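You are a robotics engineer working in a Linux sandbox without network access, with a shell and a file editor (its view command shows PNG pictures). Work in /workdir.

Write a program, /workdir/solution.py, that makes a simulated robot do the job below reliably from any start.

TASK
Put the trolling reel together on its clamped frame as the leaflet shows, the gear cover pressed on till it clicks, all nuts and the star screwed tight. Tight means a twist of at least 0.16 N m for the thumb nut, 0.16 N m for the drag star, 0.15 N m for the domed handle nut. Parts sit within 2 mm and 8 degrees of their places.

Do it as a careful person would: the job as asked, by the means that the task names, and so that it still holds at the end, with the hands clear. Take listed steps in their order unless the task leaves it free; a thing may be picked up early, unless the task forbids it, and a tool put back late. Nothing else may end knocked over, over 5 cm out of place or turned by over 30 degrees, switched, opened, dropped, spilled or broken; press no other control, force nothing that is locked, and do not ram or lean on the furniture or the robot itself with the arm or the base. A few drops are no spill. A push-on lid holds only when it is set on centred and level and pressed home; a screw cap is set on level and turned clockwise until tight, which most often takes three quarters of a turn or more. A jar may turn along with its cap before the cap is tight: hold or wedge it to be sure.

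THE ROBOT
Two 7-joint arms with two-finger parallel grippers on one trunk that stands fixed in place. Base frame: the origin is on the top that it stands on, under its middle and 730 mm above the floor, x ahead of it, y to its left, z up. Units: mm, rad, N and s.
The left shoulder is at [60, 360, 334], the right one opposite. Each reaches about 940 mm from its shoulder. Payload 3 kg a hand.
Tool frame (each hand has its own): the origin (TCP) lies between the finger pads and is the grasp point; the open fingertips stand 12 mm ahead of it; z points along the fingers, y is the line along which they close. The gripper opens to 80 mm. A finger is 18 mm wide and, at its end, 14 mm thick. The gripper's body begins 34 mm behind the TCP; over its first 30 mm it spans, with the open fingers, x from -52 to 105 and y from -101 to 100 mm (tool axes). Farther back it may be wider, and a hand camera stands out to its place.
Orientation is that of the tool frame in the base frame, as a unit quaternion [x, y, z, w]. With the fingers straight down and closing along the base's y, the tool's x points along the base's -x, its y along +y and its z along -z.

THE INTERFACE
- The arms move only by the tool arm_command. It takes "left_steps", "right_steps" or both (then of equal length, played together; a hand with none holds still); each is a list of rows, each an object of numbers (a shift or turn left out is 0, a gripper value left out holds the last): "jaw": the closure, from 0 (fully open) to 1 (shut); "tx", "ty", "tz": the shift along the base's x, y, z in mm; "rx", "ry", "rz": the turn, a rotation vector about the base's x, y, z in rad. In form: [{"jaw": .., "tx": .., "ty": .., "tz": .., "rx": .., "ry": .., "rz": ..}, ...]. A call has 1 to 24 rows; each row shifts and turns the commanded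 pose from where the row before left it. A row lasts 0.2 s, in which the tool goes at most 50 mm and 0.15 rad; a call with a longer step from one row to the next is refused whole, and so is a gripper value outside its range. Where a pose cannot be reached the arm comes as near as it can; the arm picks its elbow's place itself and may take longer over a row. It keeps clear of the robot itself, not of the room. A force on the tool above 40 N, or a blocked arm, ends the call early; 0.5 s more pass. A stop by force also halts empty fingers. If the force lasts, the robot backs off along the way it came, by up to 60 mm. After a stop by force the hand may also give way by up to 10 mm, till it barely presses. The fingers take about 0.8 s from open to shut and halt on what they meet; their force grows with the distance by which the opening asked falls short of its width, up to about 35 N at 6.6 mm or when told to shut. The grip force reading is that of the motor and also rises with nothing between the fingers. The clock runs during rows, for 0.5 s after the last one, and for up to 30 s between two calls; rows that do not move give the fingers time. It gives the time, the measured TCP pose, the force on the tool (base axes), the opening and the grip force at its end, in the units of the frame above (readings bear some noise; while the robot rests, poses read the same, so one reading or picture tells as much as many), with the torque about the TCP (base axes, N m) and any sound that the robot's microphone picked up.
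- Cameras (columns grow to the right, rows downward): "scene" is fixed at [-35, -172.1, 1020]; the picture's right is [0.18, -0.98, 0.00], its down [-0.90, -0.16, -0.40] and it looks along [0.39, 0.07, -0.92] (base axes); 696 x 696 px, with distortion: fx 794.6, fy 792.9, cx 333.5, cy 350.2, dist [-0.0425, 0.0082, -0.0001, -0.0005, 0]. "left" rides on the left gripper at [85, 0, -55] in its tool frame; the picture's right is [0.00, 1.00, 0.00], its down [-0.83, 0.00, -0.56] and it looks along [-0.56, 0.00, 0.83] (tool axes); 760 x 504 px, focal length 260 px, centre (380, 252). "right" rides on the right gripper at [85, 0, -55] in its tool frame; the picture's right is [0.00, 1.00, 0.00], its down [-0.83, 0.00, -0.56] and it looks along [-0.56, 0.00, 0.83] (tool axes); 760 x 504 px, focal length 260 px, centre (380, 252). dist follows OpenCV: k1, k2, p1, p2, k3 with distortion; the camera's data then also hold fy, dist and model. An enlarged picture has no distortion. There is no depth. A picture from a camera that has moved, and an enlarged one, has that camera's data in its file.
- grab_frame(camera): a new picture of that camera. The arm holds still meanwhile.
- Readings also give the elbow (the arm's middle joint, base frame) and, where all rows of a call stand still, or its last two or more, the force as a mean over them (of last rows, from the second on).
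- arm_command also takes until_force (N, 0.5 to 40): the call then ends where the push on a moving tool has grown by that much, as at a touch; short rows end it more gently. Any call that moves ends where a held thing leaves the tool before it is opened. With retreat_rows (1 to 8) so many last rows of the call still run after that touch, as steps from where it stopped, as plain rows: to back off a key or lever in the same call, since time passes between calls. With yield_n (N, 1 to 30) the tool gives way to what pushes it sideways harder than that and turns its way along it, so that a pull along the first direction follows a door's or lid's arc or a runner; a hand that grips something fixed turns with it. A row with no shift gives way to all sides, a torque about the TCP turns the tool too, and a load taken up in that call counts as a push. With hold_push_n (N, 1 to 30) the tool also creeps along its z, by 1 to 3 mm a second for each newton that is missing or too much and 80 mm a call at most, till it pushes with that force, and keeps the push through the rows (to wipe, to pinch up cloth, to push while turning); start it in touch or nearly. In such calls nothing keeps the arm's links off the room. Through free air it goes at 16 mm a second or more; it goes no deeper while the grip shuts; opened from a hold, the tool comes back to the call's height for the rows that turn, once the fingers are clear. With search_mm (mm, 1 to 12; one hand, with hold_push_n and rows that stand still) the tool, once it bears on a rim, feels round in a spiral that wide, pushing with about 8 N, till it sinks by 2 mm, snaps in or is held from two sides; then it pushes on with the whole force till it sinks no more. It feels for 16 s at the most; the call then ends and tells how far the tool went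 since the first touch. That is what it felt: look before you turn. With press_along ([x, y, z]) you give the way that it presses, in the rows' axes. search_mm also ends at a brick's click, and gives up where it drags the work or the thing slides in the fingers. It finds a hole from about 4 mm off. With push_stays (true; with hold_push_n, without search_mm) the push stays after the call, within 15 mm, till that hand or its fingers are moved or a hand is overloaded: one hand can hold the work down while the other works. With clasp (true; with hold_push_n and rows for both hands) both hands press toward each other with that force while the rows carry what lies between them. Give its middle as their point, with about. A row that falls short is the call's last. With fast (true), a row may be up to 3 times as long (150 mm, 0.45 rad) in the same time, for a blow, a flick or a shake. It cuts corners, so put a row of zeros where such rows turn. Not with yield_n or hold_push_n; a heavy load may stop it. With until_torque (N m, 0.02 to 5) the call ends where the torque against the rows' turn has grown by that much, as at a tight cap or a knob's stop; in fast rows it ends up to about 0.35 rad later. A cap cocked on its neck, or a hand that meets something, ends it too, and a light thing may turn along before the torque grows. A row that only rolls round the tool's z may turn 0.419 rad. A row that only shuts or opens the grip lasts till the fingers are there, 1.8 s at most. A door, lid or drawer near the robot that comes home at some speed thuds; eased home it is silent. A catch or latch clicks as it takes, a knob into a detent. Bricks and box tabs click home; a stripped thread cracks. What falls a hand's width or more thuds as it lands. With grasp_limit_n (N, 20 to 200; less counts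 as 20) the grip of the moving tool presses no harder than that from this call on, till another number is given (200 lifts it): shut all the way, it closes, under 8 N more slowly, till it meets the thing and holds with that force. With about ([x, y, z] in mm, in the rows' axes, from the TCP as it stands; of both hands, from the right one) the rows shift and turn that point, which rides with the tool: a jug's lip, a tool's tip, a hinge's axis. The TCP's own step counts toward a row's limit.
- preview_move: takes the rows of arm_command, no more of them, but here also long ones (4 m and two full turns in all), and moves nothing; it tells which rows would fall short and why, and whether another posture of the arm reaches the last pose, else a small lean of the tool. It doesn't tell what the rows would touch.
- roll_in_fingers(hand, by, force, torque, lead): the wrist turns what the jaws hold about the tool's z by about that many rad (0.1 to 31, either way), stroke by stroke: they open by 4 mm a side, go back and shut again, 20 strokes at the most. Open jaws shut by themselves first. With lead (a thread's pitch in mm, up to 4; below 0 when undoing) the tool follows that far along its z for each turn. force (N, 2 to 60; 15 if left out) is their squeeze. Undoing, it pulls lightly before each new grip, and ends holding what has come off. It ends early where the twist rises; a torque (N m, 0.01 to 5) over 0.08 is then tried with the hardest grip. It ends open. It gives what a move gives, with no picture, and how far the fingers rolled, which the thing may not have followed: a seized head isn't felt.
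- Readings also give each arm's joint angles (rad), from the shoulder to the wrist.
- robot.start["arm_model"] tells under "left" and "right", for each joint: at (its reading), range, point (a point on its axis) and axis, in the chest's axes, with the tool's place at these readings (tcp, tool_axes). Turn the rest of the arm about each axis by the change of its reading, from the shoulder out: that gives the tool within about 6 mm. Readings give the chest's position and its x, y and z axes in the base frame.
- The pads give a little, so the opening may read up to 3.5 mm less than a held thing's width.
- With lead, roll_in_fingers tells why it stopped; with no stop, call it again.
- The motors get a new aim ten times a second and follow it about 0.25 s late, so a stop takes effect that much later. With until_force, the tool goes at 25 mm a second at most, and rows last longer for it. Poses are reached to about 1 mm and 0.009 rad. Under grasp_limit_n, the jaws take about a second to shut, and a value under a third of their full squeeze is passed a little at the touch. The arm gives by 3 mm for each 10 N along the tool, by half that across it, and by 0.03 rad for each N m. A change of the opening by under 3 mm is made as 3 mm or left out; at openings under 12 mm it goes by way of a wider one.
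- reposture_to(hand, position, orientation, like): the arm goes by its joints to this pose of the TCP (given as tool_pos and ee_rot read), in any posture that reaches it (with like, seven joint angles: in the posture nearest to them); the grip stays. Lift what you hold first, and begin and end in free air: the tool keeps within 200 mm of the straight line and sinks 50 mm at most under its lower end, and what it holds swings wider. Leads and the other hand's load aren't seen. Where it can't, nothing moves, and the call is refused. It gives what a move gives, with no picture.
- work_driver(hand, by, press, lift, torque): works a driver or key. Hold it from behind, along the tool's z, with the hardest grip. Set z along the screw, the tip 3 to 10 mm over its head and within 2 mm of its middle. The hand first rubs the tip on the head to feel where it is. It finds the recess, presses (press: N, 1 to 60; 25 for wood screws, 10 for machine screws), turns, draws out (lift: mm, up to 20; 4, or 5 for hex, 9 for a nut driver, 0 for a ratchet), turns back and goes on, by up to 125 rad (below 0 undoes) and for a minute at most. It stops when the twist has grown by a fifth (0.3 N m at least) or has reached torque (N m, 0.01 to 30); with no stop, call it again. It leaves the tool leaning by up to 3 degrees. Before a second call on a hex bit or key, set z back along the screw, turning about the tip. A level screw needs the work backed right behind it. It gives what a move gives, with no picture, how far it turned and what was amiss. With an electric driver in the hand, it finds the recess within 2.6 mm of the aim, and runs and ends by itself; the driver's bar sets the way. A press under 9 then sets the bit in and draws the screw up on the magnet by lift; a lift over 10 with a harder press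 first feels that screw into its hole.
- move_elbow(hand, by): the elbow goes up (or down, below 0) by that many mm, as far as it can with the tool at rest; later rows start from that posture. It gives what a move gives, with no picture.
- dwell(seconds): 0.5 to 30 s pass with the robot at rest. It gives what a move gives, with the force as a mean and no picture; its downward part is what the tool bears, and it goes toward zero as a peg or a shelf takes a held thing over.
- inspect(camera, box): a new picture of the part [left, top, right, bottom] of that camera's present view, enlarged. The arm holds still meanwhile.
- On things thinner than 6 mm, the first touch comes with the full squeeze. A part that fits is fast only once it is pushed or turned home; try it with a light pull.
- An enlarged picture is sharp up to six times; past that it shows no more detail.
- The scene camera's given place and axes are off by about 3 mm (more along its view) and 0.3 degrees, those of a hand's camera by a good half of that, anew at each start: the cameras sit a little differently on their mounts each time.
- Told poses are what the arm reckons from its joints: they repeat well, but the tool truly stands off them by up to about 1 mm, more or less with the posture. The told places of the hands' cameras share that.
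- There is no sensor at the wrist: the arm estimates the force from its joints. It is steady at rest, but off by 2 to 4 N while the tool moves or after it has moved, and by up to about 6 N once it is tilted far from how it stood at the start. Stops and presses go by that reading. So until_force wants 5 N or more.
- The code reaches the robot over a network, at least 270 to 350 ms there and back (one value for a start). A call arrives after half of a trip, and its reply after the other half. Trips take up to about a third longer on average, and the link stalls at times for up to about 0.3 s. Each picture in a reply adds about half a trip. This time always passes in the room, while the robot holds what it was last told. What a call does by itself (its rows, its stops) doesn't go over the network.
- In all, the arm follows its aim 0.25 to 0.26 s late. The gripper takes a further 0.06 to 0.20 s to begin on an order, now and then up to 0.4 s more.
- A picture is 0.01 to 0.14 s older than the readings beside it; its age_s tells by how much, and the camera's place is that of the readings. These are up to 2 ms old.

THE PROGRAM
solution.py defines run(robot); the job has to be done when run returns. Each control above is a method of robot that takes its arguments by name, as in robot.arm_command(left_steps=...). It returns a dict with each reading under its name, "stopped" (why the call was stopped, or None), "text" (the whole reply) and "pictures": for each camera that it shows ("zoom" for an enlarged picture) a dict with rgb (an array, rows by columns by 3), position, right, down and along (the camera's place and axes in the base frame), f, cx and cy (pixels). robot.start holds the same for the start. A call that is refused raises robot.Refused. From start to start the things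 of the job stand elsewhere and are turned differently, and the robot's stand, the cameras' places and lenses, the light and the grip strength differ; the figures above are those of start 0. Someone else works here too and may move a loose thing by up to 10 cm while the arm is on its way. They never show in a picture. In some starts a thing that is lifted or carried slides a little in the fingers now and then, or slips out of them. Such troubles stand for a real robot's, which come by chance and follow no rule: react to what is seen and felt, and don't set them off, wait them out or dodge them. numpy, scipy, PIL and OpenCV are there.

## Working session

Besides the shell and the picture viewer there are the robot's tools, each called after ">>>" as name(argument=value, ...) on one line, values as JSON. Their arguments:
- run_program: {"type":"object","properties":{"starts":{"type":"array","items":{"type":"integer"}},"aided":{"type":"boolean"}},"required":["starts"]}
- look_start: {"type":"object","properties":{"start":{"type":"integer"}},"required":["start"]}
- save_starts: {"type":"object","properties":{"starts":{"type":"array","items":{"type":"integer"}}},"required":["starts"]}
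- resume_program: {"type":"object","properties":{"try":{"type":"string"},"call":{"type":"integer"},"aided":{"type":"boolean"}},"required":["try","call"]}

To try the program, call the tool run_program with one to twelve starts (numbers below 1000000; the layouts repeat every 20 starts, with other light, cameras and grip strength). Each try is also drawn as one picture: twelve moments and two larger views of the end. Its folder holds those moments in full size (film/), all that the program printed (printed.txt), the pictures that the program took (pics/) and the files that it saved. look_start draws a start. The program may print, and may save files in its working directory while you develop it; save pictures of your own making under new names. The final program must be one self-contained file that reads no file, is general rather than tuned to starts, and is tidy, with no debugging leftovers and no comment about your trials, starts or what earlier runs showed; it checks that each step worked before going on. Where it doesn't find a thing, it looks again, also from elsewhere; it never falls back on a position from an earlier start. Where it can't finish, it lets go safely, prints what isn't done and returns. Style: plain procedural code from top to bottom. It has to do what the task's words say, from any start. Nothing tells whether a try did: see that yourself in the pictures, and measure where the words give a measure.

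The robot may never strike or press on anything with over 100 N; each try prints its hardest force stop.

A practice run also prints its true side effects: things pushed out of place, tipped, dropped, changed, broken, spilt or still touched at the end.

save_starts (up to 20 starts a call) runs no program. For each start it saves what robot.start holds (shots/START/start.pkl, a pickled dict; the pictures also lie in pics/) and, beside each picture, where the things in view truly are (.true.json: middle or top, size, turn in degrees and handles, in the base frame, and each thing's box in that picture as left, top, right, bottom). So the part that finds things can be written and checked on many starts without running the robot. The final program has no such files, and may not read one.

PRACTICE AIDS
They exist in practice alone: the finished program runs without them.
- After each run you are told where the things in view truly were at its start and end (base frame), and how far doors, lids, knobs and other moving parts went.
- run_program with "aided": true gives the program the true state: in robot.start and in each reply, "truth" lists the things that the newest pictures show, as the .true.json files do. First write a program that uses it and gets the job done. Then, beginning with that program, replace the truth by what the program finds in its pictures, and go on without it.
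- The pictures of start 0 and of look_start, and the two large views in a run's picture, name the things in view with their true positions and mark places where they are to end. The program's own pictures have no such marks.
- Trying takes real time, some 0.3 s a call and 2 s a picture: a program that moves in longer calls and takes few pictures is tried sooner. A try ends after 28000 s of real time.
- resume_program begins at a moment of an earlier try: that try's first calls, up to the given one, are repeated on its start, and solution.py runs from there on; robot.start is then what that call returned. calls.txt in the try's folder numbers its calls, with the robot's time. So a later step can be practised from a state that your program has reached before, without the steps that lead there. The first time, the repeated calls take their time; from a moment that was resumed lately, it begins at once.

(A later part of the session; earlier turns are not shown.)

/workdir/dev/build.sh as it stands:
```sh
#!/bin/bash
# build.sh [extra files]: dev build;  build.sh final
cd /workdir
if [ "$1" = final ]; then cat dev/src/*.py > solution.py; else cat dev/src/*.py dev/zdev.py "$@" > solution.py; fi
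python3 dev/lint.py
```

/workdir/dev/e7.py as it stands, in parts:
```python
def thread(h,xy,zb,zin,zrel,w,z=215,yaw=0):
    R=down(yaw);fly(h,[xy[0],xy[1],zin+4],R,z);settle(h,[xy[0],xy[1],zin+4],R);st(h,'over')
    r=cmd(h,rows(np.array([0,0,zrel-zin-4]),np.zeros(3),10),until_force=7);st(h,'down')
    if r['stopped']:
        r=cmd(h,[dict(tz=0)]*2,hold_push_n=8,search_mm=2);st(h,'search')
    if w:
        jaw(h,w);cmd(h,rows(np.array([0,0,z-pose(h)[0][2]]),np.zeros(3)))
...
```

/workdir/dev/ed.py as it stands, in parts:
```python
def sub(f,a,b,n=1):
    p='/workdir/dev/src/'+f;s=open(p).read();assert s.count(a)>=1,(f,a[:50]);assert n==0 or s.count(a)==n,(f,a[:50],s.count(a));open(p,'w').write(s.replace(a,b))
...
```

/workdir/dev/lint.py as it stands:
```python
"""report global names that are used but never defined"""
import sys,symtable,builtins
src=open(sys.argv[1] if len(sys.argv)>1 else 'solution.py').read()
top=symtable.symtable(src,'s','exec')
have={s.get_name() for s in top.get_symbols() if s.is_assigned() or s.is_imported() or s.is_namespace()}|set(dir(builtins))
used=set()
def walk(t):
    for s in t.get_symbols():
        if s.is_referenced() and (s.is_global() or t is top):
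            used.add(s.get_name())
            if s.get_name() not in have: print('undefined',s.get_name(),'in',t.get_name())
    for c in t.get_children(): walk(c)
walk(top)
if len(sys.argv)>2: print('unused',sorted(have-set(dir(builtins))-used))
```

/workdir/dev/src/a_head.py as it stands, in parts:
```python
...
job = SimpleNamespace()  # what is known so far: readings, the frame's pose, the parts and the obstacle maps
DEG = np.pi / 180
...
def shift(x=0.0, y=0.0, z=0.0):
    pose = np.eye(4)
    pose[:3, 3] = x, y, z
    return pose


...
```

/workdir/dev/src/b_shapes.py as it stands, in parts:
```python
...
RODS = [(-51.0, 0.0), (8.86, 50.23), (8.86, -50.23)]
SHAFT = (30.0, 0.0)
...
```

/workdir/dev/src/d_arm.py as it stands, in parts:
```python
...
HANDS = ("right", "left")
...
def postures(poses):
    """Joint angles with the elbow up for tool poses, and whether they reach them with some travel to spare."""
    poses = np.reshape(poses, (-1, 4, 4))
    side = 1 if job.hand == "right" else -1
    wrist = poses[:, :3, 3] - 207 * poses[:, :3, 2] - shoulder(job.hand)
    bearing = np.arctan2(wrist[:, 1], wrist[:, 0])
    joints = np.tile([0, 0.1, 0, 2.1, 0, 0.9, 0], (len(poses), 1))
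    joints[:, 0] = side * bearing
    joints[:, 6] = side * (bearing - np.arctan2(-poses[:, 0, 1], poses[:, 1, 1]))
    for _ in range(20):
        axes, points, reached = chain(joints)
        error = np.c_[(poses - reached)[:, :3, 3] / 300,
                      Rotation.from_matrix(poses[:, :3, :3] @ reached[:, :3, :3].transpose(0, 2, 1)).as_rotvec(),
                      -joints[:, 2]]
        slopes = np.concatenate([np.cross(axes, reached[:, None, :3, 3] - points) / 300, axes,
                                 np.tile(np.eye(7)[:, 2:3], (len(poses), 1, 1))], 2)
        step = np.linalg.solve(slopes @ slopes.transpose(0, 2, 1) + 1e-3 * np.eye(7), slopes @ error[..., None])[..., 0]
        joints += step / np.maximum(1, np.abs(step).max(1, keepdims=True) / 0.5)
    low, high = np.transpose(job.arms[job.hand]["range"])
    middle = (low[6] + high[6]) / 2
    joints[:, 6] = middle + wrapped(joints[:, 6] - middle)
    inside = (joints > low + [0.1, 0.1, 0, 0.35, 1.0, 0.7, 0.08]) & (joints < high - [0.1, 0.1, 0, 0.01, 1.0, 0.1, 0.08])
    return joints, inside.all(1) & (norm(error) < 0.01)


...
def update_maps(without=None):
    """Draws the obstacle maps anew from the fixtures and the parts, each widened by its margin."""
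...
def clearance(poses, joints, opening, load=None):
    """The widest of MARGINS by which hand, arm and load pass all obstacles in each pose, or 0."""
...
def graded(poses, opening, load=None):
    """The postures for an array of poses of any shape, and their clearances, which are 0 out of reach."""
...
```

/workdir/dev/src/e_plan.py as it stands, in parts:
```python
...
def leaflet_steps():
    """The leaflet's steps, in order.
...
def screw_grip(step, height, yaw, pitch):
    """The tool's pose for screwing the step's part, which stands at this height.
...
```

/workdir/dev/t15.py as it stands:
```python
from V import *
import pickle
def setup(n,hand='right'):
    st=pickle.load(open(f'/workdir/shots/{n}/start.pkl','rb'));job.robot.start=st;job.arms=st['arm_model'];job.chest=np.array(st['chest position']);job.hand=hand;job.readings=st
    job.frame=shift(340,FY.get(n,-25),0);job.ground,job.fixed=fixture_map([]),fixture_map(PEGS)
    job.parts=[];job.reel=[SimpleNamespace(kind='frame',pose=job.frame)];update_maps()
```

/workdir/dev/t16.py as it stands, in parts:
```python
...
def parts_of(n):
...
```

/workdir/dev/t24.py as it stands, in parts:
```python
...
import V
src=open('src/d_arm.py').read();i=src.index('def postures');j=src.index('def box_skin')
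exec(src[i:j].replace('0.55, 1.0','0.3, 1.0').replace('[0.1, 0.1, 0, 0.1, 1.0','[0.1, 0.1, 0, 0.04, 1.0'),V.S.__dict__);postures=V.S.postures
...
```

```bash
cd /workdir/dev; export OMP_NUM_THREADS=1; cat > t36.py <<'E'
from t16 import *
n=int(sys.argv[1])
setup(n,'right');job.parts=parts_of(n);job.failures=[]
steps=job.steps=leaflet_steps()
for step in steps[:8]:
    cand=[p for p in job.parts if p.kind==step.kind]
    if cand: job.parts=[q for q in job.parts if q is not cand[0]]
    step.part=SimpleNamespace(kind=step.kind,pose=step.seat)
    if step.thread:
        update_maps()
        print(step.kind,step.seat[:3,3])
        for job.hand in HANDS:
            yaws=np.arange(0,360,10)*DEG
            for pitch in (0,10,-10,15,-15,20,-20,25,-25,30,-30,38,-38,45,-45):
                poses=np.array([[screw_grip(step,step.seat[2,3]+r,y,pitch*DEG) for r in (-5,0,20)] for y in yaws])
                j,reached=postures(poses)
                joints,grade=graded(poses,29)
                reached=reached.reshape(-1,3).all(1)
                print(job.hand[0],'%4d'%pitch,''.join('.' if not r else '0124 8'[int(np.log2(g))+1 if g else 0] if g<8 else 'X' for r,g in zip(reached,grade.min(1))), 'q4 %.2f %.2f'%(joints[:,:,3].min(),joints[:,:,3].max()))
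        step.part.pose=shift(z=-step.thread[1])@step.seat
        if step is steps[5] and len(sys.argv)>2: break
    job.reel.append(step.part)
E
python3 t36.py 6
```

```text
thumb nut [ 289. -425.   99.]
r    0 .................................... q4 3.23 3.23
r   10 .................................... q4 3.11 3.34
r  -10 .................................... q4 3.11 3.34
r   15 .................................... q4 3.05 3.40
r  -15 .................................... q4 3.05 3.40
r   20 112............................04X21 q4 2.98 3.44
r  -20 .............04X40004............... q4 2.98 3.44
r   25 00141........................0000410 q4 2.92 3.51
r  -25 ...........00004400044.............. q4 2.92 3.48
r   30 000100......................00000000 q4 2.86 3.82
r  -30 ..........0000001000110............. q4 2.86 3.82
r   38 0000000...................X400000000 q4 2.76 3.42
r  -38 ........X400000000000000............ q4 2.76 3.42
r   45 00000000..................XX00000000 q4 2.67 3.87
r  -45 ........XX0000000000000000.......... q4 2.67 3.87
l    0 .................................... q4 0.16 0.46
l   10 ....0....0000000000................. q4 0.04 1.00
l  -10 0.....................00000000000000 q4 0.05 1.00
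l   15 ...000...0000000000................. q4 0.09 1.15
l  -15 0....................000000000000000 q4 0.02 1.15
l   20 ...000...0000000000................. q4 0.10 1.27
l  -20 0....................000000000000000 q4 0.10 1.27
l   25 ...4100...000000000................. q4 0.10 1.36
l  -25 0....................410000000000000 q4 0.10 1.36
l   30 ...1000...000000000................. q4 0.10 1.44
l  -30 0....................100000000000000 q4 0.10 1.44
l   38 ...000000...0000000................. q4 0.10 1.52
l  -38 0....................0000000..000000 q4 0.10 1.52
l   45 ...0000000...000000................. q4 0.10 1.54
l  -45 0....................0000000...00000 q4 0.10 1.54
thumb nut [ 348.86 -374.77   99.  ]
r    0 .................................... q4 3.07 3.07
r   10 001004XX.....................0000000 q4 2.95 3.18
r  -10 ...........22220000010.............. q4 2.95 3.18
r   15 00002XXXX..................000100000 q4 2.89 3.23
r  -15 .........0100100000000.............. q4 2.89 3.23
r   20 00004XXXXX.................000000100 q4 2.83 3.25
r  -20 .........10000010000004............. q4 2.83 3.25
r   25 0001XXXXXX................0000000000 q4 2.76 3.30
r  -25 ........00000000000001X............. q4 2.76 3.30
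r   30 0004XXXXXXX...............0000000000 q4 2.70 3.32
r  -30 ........00000000000004XX............ q4 2.70 3.32
r   38 002XXXXXXXX..............00000000000 q4 2.60 3.31
r  -38 .......00000000000002XXXX........... q4 2.60 3.31
r   45 00XXXXXXXXXX.............00000000000 q4 2.51 3.28
r  -45 .......0000000000000XXXXXX.......... q4 2.51 3.28
l    0 00100....XX44XXXX40010004X22222224X4 q4 0.91 0.92
l   10 001004....1012X000000000............ q4 0.01 1.25
l  -10 00000.............001004XX444X444000 q4 0.02 1.25
l   15 .0002X....4440000000000............. q4 0.02 1.36
l  -15 0000...............0002XXXXXXXX00000 q4 0.04 1.36
l   20 .0004XX...XX0000000000.............. q4 0.02 1.45
l  -20 0000...............0004XXXXXXX000000 q4 0.05 1.45
l   25 ..01XXX...XX0000000000.............. q4 0.10 1.53
l  -25 0000................01XXXXXXXX000000 q4 0.04 1.53
l   30 ..04XXXX...X000000000............... q4 0.10 1.60
l  -30 000.................04XXXXXXXX000000 q4 0.10 1.59
l   38 ..2XXXXXXX...00000000............... q4 0.10 1.67
l  -38 000.................2XXXXXXX...00000 q4 0.07 1.67
l   45 ...XXXXXXX...00000000............... q4 0.10 1.70
l  -45 000..................XXXXXXX...00000 q4 0.10 1.70
thumb nut [ 348.86 -475.23   99.  ]
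r    0 02X42222224X4000100....X44XXXX400010 q4 3.00 3.00
r   10 0000000001.............21014XXX40000 q4 2.89 3.11
r  -10 .....44X444XX4000000......24........ q4 2.89 3.11
r   15 0000000000.............44444XXXX2000 q4 2.82 3.16
r  -15 .....XXXXXXXXX200000.......0........ q4 2.82 3.16
r   20 00000000000...........XXXXXXXXXX4001 q4 2.76 3.18
r  -20 ....XXXXXXXXXX4001000............... q4 2.76 3.18
r   25 00000000000.0........XXXXXXXXXXXX100 q4 2.69 3.23
r  -25 ...XXXXXXXXXXXX100000............... q4 2.69 3.23
r   30 000000000000........XXXXXXXXXXXXX400 q4 2.63 3.26
r  -30 ..XXXXXXXXXXXXX4000000.............. q4 2.63 3.26
r   38 000000000000.........XXXXXXXXXXXXX20 q4 2.52 3.26
r  -38 ...XXXXXXXXXXXXX2000000............. q4 2.52 3.26
r   45 00000000000..........XXXXXXXXXXXXXX1 q4 2.43 3.24
r  -45 ...XXXXXXXXXXXXXX1000000............ q4 2.43 3.24
l    0 .................................... q4 0.12 0.14
l   10 .................................... q4 0.10 0.19
l  -10 .................................... q4 0.10 0.19
l   15 .................................... q4 0.10 0.21
l  -15 .................................... q4 0.10 0.21
l   20 .................................... q4 0.02 0.92
l  -20 .................................... q4 0.05 0.92
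l   25 ..........000....................... q4 0.02 0.78
l  -25 ............................000..... q4 0.10 0.69
l   30 ..........00000..................... q4 0.04 0.92
l  -30 ..........................0000000... q4 0.10 0.90
l   38 .......0..000000.................... q4 0.10 1.07
l  -38 .........................000000000.. q4 0.10 1.07
l   45 ......000...0000.................... q4 -0.01 1.16
l  -45 ........................00000.0000.. q4 0.10 1.16
```

```bash
cd /workdir/dev; export OMP_NUM_THREADS=1; cat > t37.py <<'E'
from t16 import *
n=int(sys.argv[1])
setup(n,'right');job.parts=parts_of(n);job.failures=[]
steps=job.steps=leaflet_steps()
print(SHAFT,RODS, job.arms['right']['range'])
for step in steps[:6]:
    cand=[p for p in job.parts if p.kind==step.kind]
    if cand: job.parts=[q for q in job.parts if q is not cand[0]]
    step.part=SimpleNamespace(kind=step.kind,pose=step.seat)
    if step.thread:
        update_maps()
        print(step.kind,step.seat[:3,3])
        for job.hand in HANDS[:1]:
            yaws=np.arange(0,360,5)*DEG
            for pitch in (0,5,-5,8,-8,10,-10,12,-12,15,-15,18,-18,20,-20):
                poses=np.array([[screw_grip(step,step.seat[2,3]+r,y,pitch*DEG) for r in (-5,0,20)] for y in yaws])
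                j,reached=postures(poses)
                g=clearance(poses.reshape(-1,4,4),j,29).reshape(-1,3).min(1)
                q4=j[:,3].reshape(-1,3).max(1)
                print(job.hand[0],'%4d'%pitch,''.join('.' if q>3.15 else '0124'[int(np.log2(x))+1 if x else 0] if x<8 else 'X' for q,x in zip(q4,g)), 'q4 %.2f'%(q4.min()))
    job.reel.append(step.part)
E
python3 t37.py 6
```

```text
(30.0, 0.0) [(-51.0, 0.0), (8.86, 50.23), (8.86, -50.23)] [[-2.86234, 2.86234], [-1.72788, 1.72788], [-2.86234, 2.86234], [0.10472, 3.03687], [-2.86234, 2.86234], [-0.57596, 3.12414], [-3.64774, 2.07694]]
thumb nut [ 289. -425.   99.]
r    0 ........................................................................ q4 3.23
r    5 ........................................................................ q4 3.17
r   -5 ........................................................................ q4 3.17
r    8 XXXXX.........................................................4XXXXXXXXX q4 3.14
r   -8 ..........................4XXXXX410000014............................... q4 3.14
r   10 XXXXXXXX..................................................01014XXXXXXXXX q4 3.11
r  -10 ......................01014XXXXX410000014XXX............................ q4 3.11
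r   12 XXXX4XXXXX..............................................0000002XXXXXXXXX q4 3.09
r  -12 ....................0000002XXXXX410000014XXXXX.......................... q4 3.09
r   15 444444XXX410..........................................0000000014XXX44444 q4 3.05
r  -15 ..................0000000014XXXX410000014XXXX410........................ q4 3.05
r   18 222224XX420000.......................................000000000024XX42224 q4 3.01
r  -18 .................000000000024XXX410000014XXX420000...................... q4 3.01
r   20 111124X4420000......................................20000000000244X42112 q4 2.99
r  -20 ................20000000000244XX410000014XX4420000...................... q4 2.99
```

```bash
cd /workdir/dev; export OMP_NUM_THREADS=1; python3 - <<'E'
from ed import *
sub('d_arm.py','''    """Joint angles with the elbow up for tool poses, and whether they reach them with some travel to spare."""''','''    """Joint angles with the elbow up for tool poses, and whether they reach them with some travel to spare.

    The elbow may fold a little past its limit here, as the robot makes up for that by swinging it aside.
    """''')
sub('d_arm.py','high - [0.1, 0.1, 0, 0.01, 1.0, 0.1, 0.08]','high - [0.1, 0.1, 0, -0.06, 1.0, 0.1, 0.08]')
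E
cat ed.py | head -20; (python3 t16.py 6 > /tmp/a6 & python3 t16.py 10 > /tmp/a10; wait; cat /tmp/a6 /tmp/a10)
```

```text
def sub(f,a,b,n=1):
    p='/workdir/dev/src/'+f;s=open(p).read();assert s.count(a)>=1,(f,a[:50]);assert n==0 or s.count(a)==n,(f,a[:50],s.count(a));open(p,'w').write(s.replace(a,b))
def between(f,a,b,new):
    p='/workdir/dev/src/'+f;s=open(p).read();i=s.index(a);j=s.index(b,i) if b else len(s);open(p,'w').write(s[:i]+new+s[j:])
6 121s foot(196,-369): r58/40>(329,-590) r-20/10; thumb nut(238,-299): r45/14; stroke r 15 75; stroke l 0 80; stroke r 0 80; pinion(233,-492): r45/27; cover(107,-528): r38/18>(422,-613) r0/7;
10 95s foot(480,-459): r0/13>(466,-459) r20/10; thumb nut(130,-482): r48/14; stroke r 15 80; thumb nut(176,-448): r48/24; stroke l 0 80; stroke r 0 80; pinion(266,-211): r30/19; handle(282,-600)T: r-52/15>(405,-618) r0/5;
```

```bash
cd /workdir; dev/build.sh; cat dev/zdev.py; ls dev/resume; free -m; df -h /workdir | tail -1; du -sh runs
```

```text
# ======== dev logging
import time as _t
_log=open('log.txt','w',buffering=1);_T0=_t.time();np.set_printoptions(precision=1,suppress=True,linewidth=200)
def note(*a): print('%.0f'%job.readings.get('clock',0),*a,file=_log)
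def _ps(p): return f"{p[:3,3]} y{np.arctan2(-p[0,1],p[1,1])/DEG:.1f} t{np.arccos(min(1,abs(p[2,2])))/DEG:.1f}"
_call=call
_calls=[0];_truth={}
def call(name,**g):
    _calls[0]+=1
    try: r=_call(name,**g)
    except Setback as e: note('  REFUSED',name,g.get('position'),str(e)[:230]);raise
    try:
        for t in r.get('truth') or []: _truth[(t['name'],*np.round(np.array(t['centre'])/60).astype(int))]=t
    except Exception as e: note('truth?',e,str(r.get('truth'))[:200])
    if name=='preview_move' and 'fall short' in r['text']: note('  PREVIEW',job.hand[0],_ps(job.aim),r['text'][:200].replace('\n',' '))
    if name=='roll_in_fingers': note('   . roll',_ps(tool()),'w',reading('grip_width'),r['stopped'],r.get('fingers rolled'),r.get('strokes'))
    if name in('arm_command','move_elbow'):
        ex=' | '.join(l[:150] for l in r['text'].split('\n') if not l.startswith(('clock','left_','right_','chest','left j','right j','stops so far')))
        opt=' '.join(f'{k[:9]}={v}' for k,v in g.items() if k in('until_force','until_torque','hold_push_n','search_mm'))
        note('   .',job.hand[0],name[:3],opt,_ps(tool()),'F',reading('ft_force'),'Tz%.2f'%reading('torque')[2],'w',reading('grip_width'),'q3 %.2f q7 %.2f'%tuple(reading('joint angles')[[2,6]]),ex.replace('hand out of reach, approached as far as the arm can','OOR').replace('the force on the tool changed by as much as was asked','UF').replace('the commanded pose','~'))
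    return r
_n=[0]
def _ov(view,shape,pose,others=(),size=330):
    into=inverse(eye_of(view))@pose
    u=pixels(view,placed(into,shape.skin));c=(u.min(0)+u.max(0))/2;h=np.ptp(u,axis=0).max()/2*1.3+15
    s=size/2/h;M=np.array([[s,0,size/2-s*c[0]],[0,s,size/2-s*c[1]]])
    im=cv2.warpAffine(view.levels[0][...,::-1],M,(size,size),flags=cv2.INTER_LINEAR)
    im=(255*(im/255.)**.7).astype(np.uint8)
    for p in pixels(view,placed(into,edges_in(view,shape,pose,others)[:,0])): cv2.circle(im,tuple(np.rint((M@[*p,1])*8).astype(int)),8,(0,255,0),-1,cv2.LINE_AA,3)
    return im
_last=[]
_refined=refined
def refined(kind,pose,views,spread,reaches,others=(),axes=np.eye(3)):
    r=_refined(kind,pose,views,spread,reaches,others,axes);_last.append((kind,r[0],r[1],views,others));return r
def _save(tag,kind,pose,views,others=()):
    _n[0]+=1;im=np.hstack([_ov(v,SHAPES[kind],pose,others) for v in views[:3]]);cv2.putText(im,f'{_n[0]} {tag} {kind}',(2,14),0,.5,(255,255,0),1)
    cv2.imwrite(f'o{_n[0]:03d}_{tag}.jpg',im);return f'o{_n[0]}'
def _tr(f): return ' '.join(f"{t['name']}{t['centre']}y{t.get('yaw')}t{t.get('tilt')};" for t in _truth.values() if f(t))
def _wrap(name,after=None):
    f=globals()[name]
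    def g(*a,**k):
        if name in('survey','check_seat','hunt'): _truth.clear()
        _last.clear();t=_t.process_time();pre=job.held.grip.copy() if job.held else None
        try: r=f(*a,**k)
        except Setback as e:
            if _last and name in('examine','take'):
                b=max([l for l in _last if l[0]==_last[0][0]],key=lambda l:l[2]);note('  best',b[0],_ps(b[1]),'%.2f'%b[2],_save('fail',b[0],b[1],b[3],b[4]))
            raise
        if after: note(name,after(r,a,pre),'cpu%.1f'%(_t.process_time()-t))
        _last.clear();return r
    g.__name__=name;globals()[name]=g
def _ex(r,a,pre):
    p=a[0];sc={}
    for l in _last: sc[l[0]]=max(sc.get(l[0],0),round(float(l[2]),2))
    return f"{p.kind}{'*'*p.dropped} {_ps(p.pose)} up{p.pose[2,2]:.1f} {sc} {_save('ex',p.kind,p.pose,r)} "+_tr(lambda t:t.get('tilt',0)>5 and norm(np.array(t['centre'])-middle_of(p))<12)
def _sl(r,a,pre):
    k=job.held.part.kind;d=pre@inverse(job.held.grip);d=inverse(job.held.grip)@inverse(inverse(pre));b=max(_last[9:],key=lambda l:l[2])
    e=difference(inverse(pre),inverse(job.held.grip));eb=difference(tool()@inverse(pre),b[1]);R=tool()[:3,:3].T
    return f"{k} {r} d{e[0]} r{e[1]/DEG} tight{max(l[2] for l in _last[:9]):.2f} loose{b[2]:.2f} d{R@eb[0]} r{R@eb[1]/DEG} {_save('held',k,tool()@inverse(job.held.grip),_last[0][3])}"
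def _seen(r,a,pre):
    b=[l for l in _last if l[1] is r[0]][0];o=[l[2] for l in _last if abs(l[1][2,3]-b[1][2,3])>1.5]
    return f"{a[0].kind} off{b[1][:3,3]-a[0].seat[:3,3]} {_ps(b[1])} s{b[2]:.2f} next{max(o+[0]):.2f} {_save('seen',b[0],b[1],b[3],b[4])} "+_tr(lambda t:norm(np.array(t['centre'])-placed(b[1],SHAPES[b[0]].middle))<5)
_wrap('examine',_ex);_wrap('has_slid',_sl);_wrap('seen_on_reel',_seen)
_wrap('take',lambda r,a,p:f"{a[0].kind} hover{_last[0][2]:.2f} all{_last[1][2]:.2f} d{_last[1][1][:3,3]-a[0].pose[:3,3]} w{reading('grip_width')}/{a[1].width:.1f}")
_wrap('plan_for',lambda r,a,p:f"{a[0].kind} "+(f"{r.hand} yaw{r.yaw} pitch{r.pitch} open{r.opening} cost{r.cost:.1f} spot{None if r.spot is None else r.spot[:3,3]}" if r else 'NONE'))
_wrap('find_frame',lambda r,a,p:_ps(r)+str([round(float(l[2]),2) for l in _last]))
_wrap('calibrate',lambda r,a,p:f"{job.hand} {_ps(r[0])} mount{job.mounts[job.hand][:3,3]} s{agreement(SHAPES['frame'],r[0],r[1],.5):.2f}")
_wrap('survey',lambda r,a,p:' '.join(f"{q.kind.split()[0]}({middle_of(q)[0]:.0f},{middle_of(q)[1]:.0f}){q.score:.2f}" for q in job.parts)+'\n%.0f   TRUTH '%job.readings['clock']+_tr(lambda t:t.get('tilt',0)>5))
_wrap('screw',lambda r,a,p:f"{a[0].kind} {job.hand} pitch{a[1].pitch/DEG:.0f} sweep{a[1].sweep/DEG:.0f} tight={r}")
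_wrap('hunt',lambda r,a,p:f"{a[0]} at{a[1]} {r} "+' '.join(f"{middle_of(q)}up{q.pose[2,2]:.1f} {q.score:.2f}" for q in job.parts if q.kind==a[0])+' TRUTH '+_tr(lambda t:a[0].split()[-1] in t['name']))
_wrap('do_step',lambda r,a,p:f"DONE {a[0].kind} real{_t.time()-_T0:.0f}")
_att=attempt
def attempt(action,*g):
    def f(*a):
        try: return action(*a)
        except Setback as e: note('SETBACK',action.__name__,'/'.join(x.name for x in __import__('traceback').extract_tb(e.__traceback__) if x.name not in('g','f','checked'))[-70:],':',str(e)[:150]);raise
    return _att(f,*g)
_wrap('check_seat');_wrap('recover',lambda r,a,p:f"lost{job.lost}");_wrap('make_room',lambda r,a,p:a[0].kind);_wrap('set_aside',lambda r,a,p:f"{job.parts[-1].kind} {_ps(job.parts[-1].pose)}")
# stress: drop parts on purpose now and then, and leave out the screwing
_rs=np.random.RandomState(0);_STRESS={}
_take=take
def take(part,way,views):
    _take(part,way,views)
    if _rs.rand()<_STRESS.get('drop',0)/2: play(rows_down(-_rs.uniform(5,50),48));_drop()
def _drop():
    note('DROP ON PURPOSE',job.held.part.kind,tool()[:3,3]);play([jaw_row(reading('grip_width')+12),{}]);play(rows_down(-10,10)+[jaw_row(0)]);raise Setback('dropped on purpose')
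_travel=travel
def travel(goal,opening=None):
    if job.held and _STRESS and _rs.rand()<_STRESS.get('drop',0)/2:
        s=tool();load=placed(inverse(job.held.grip),thinned(SHAPES[job.held.part.kind].skin,3));P=route(s,goal,reading('grip_width'),load);k=_rs.randint(1,len(P)+1)
        checked(play([row for pair in zip([s]+P[:k],P[:k]) for row in rows_between(*pair)]));_drop()
    return _travel(goal,opening)
_tighten=tighten
def tighten(step):
    if _STRESS.get('quick') and step.kind!='star': return
    return _tighten(step)

import pickle as _pk
_KEEP=('hand','frame','parts','reel','failures','mistakes','surveys','stale','mounts','biases','arms','chest','hard_places','lost','dropped')
_steps=[]
_ls=leaflet_steps
def leaflet_steps():
    if not _steps: _steps.extend(_ls())
    return _steps
_persist=persist
_skip=[0]
def persist(action,*g,**k):
    nm='ready' if action is get_ready else 'step' if action is do_step else 'other'
    if _skip[0] and nm=='ready':
        import glob;d=min((_pk.load(open(f,'rb')) for f in glob.glob('/workdir/dev/resume/*.pkl')),key=lambda d:abs(d['readings']['clock']-job.robot.start['clock']))
        note('RESUME',d['n'],d['readings']['clock'],job.robot.start['clock']);vars(job).update(d['job']);_steps.extend(d['steps'][:d['n']]+_ls()[d['n']:]);_skip[0]=d['n'];_calls[0]=d['calls']
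        real=job.robot;job.robot=type('P',(),{'start':d['start'],'__getattr__':lambda s,k:getattr(real,k)})()
        job.readings=real.start if 'left_tool_pos' in real.start else d['readings'];job.unseen=0;set_frame(job.frame);return True
    if nm=='step':
        n=[s is g[0] for s in _steps].index(True)
        if n<_skip[0]: return True
        st={'pictures':{k:{**v,'rgb':np.zeros((*v['rgb'].shape[:2],0))} for k,v in job.robot.start['pictures'].items()}}
        _pk.dump(dict(job={k:getattr(job,k) for k in _KEEP},steps=_steps,n=n,calls=_calls[0],start=st,readings={k:v for k,v in job.readings.items() if k!='pictures'}),open(f'state{n:02d}_{_calls[0]}.pkl','wb'))
        note('== STEP',n,g[0].kind,'call',_calls[0])
    elif action is clear_the_way and _skip[0]>=4: return True
    return _persist(action,*g,**k)
_run=run
def run(robot):
    if robot.start.get('clock',1)>0:
        _skip[0]=1;robot.start.setdefault('arm_model',None);robot.start.setdefault('chest position',[0,0,0])
    _rs.seed(int(np.sum(robot.start['pictures']['left']['rgb'][::9,::9],dtype=np.int64))%99991 if 'left' in robot.start.get('pictures',{}) else 0)
    try: _run(robot)
    finally:
        import resource;note('END real%.0f cpu%.0f mem%d'%(_t.time()-_T0,_t.process_time(),resource.getrusage(0).ru_maxrss//1024))
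a27.pkl
a44.pkl
               total        used        free      shared  buff/cache   available
Mem:            3984         399        3498          13         328        3585
Swap:              0           0           0
/dev/vda        252G  3.9G   78G   5% /
2.4G	runs
```

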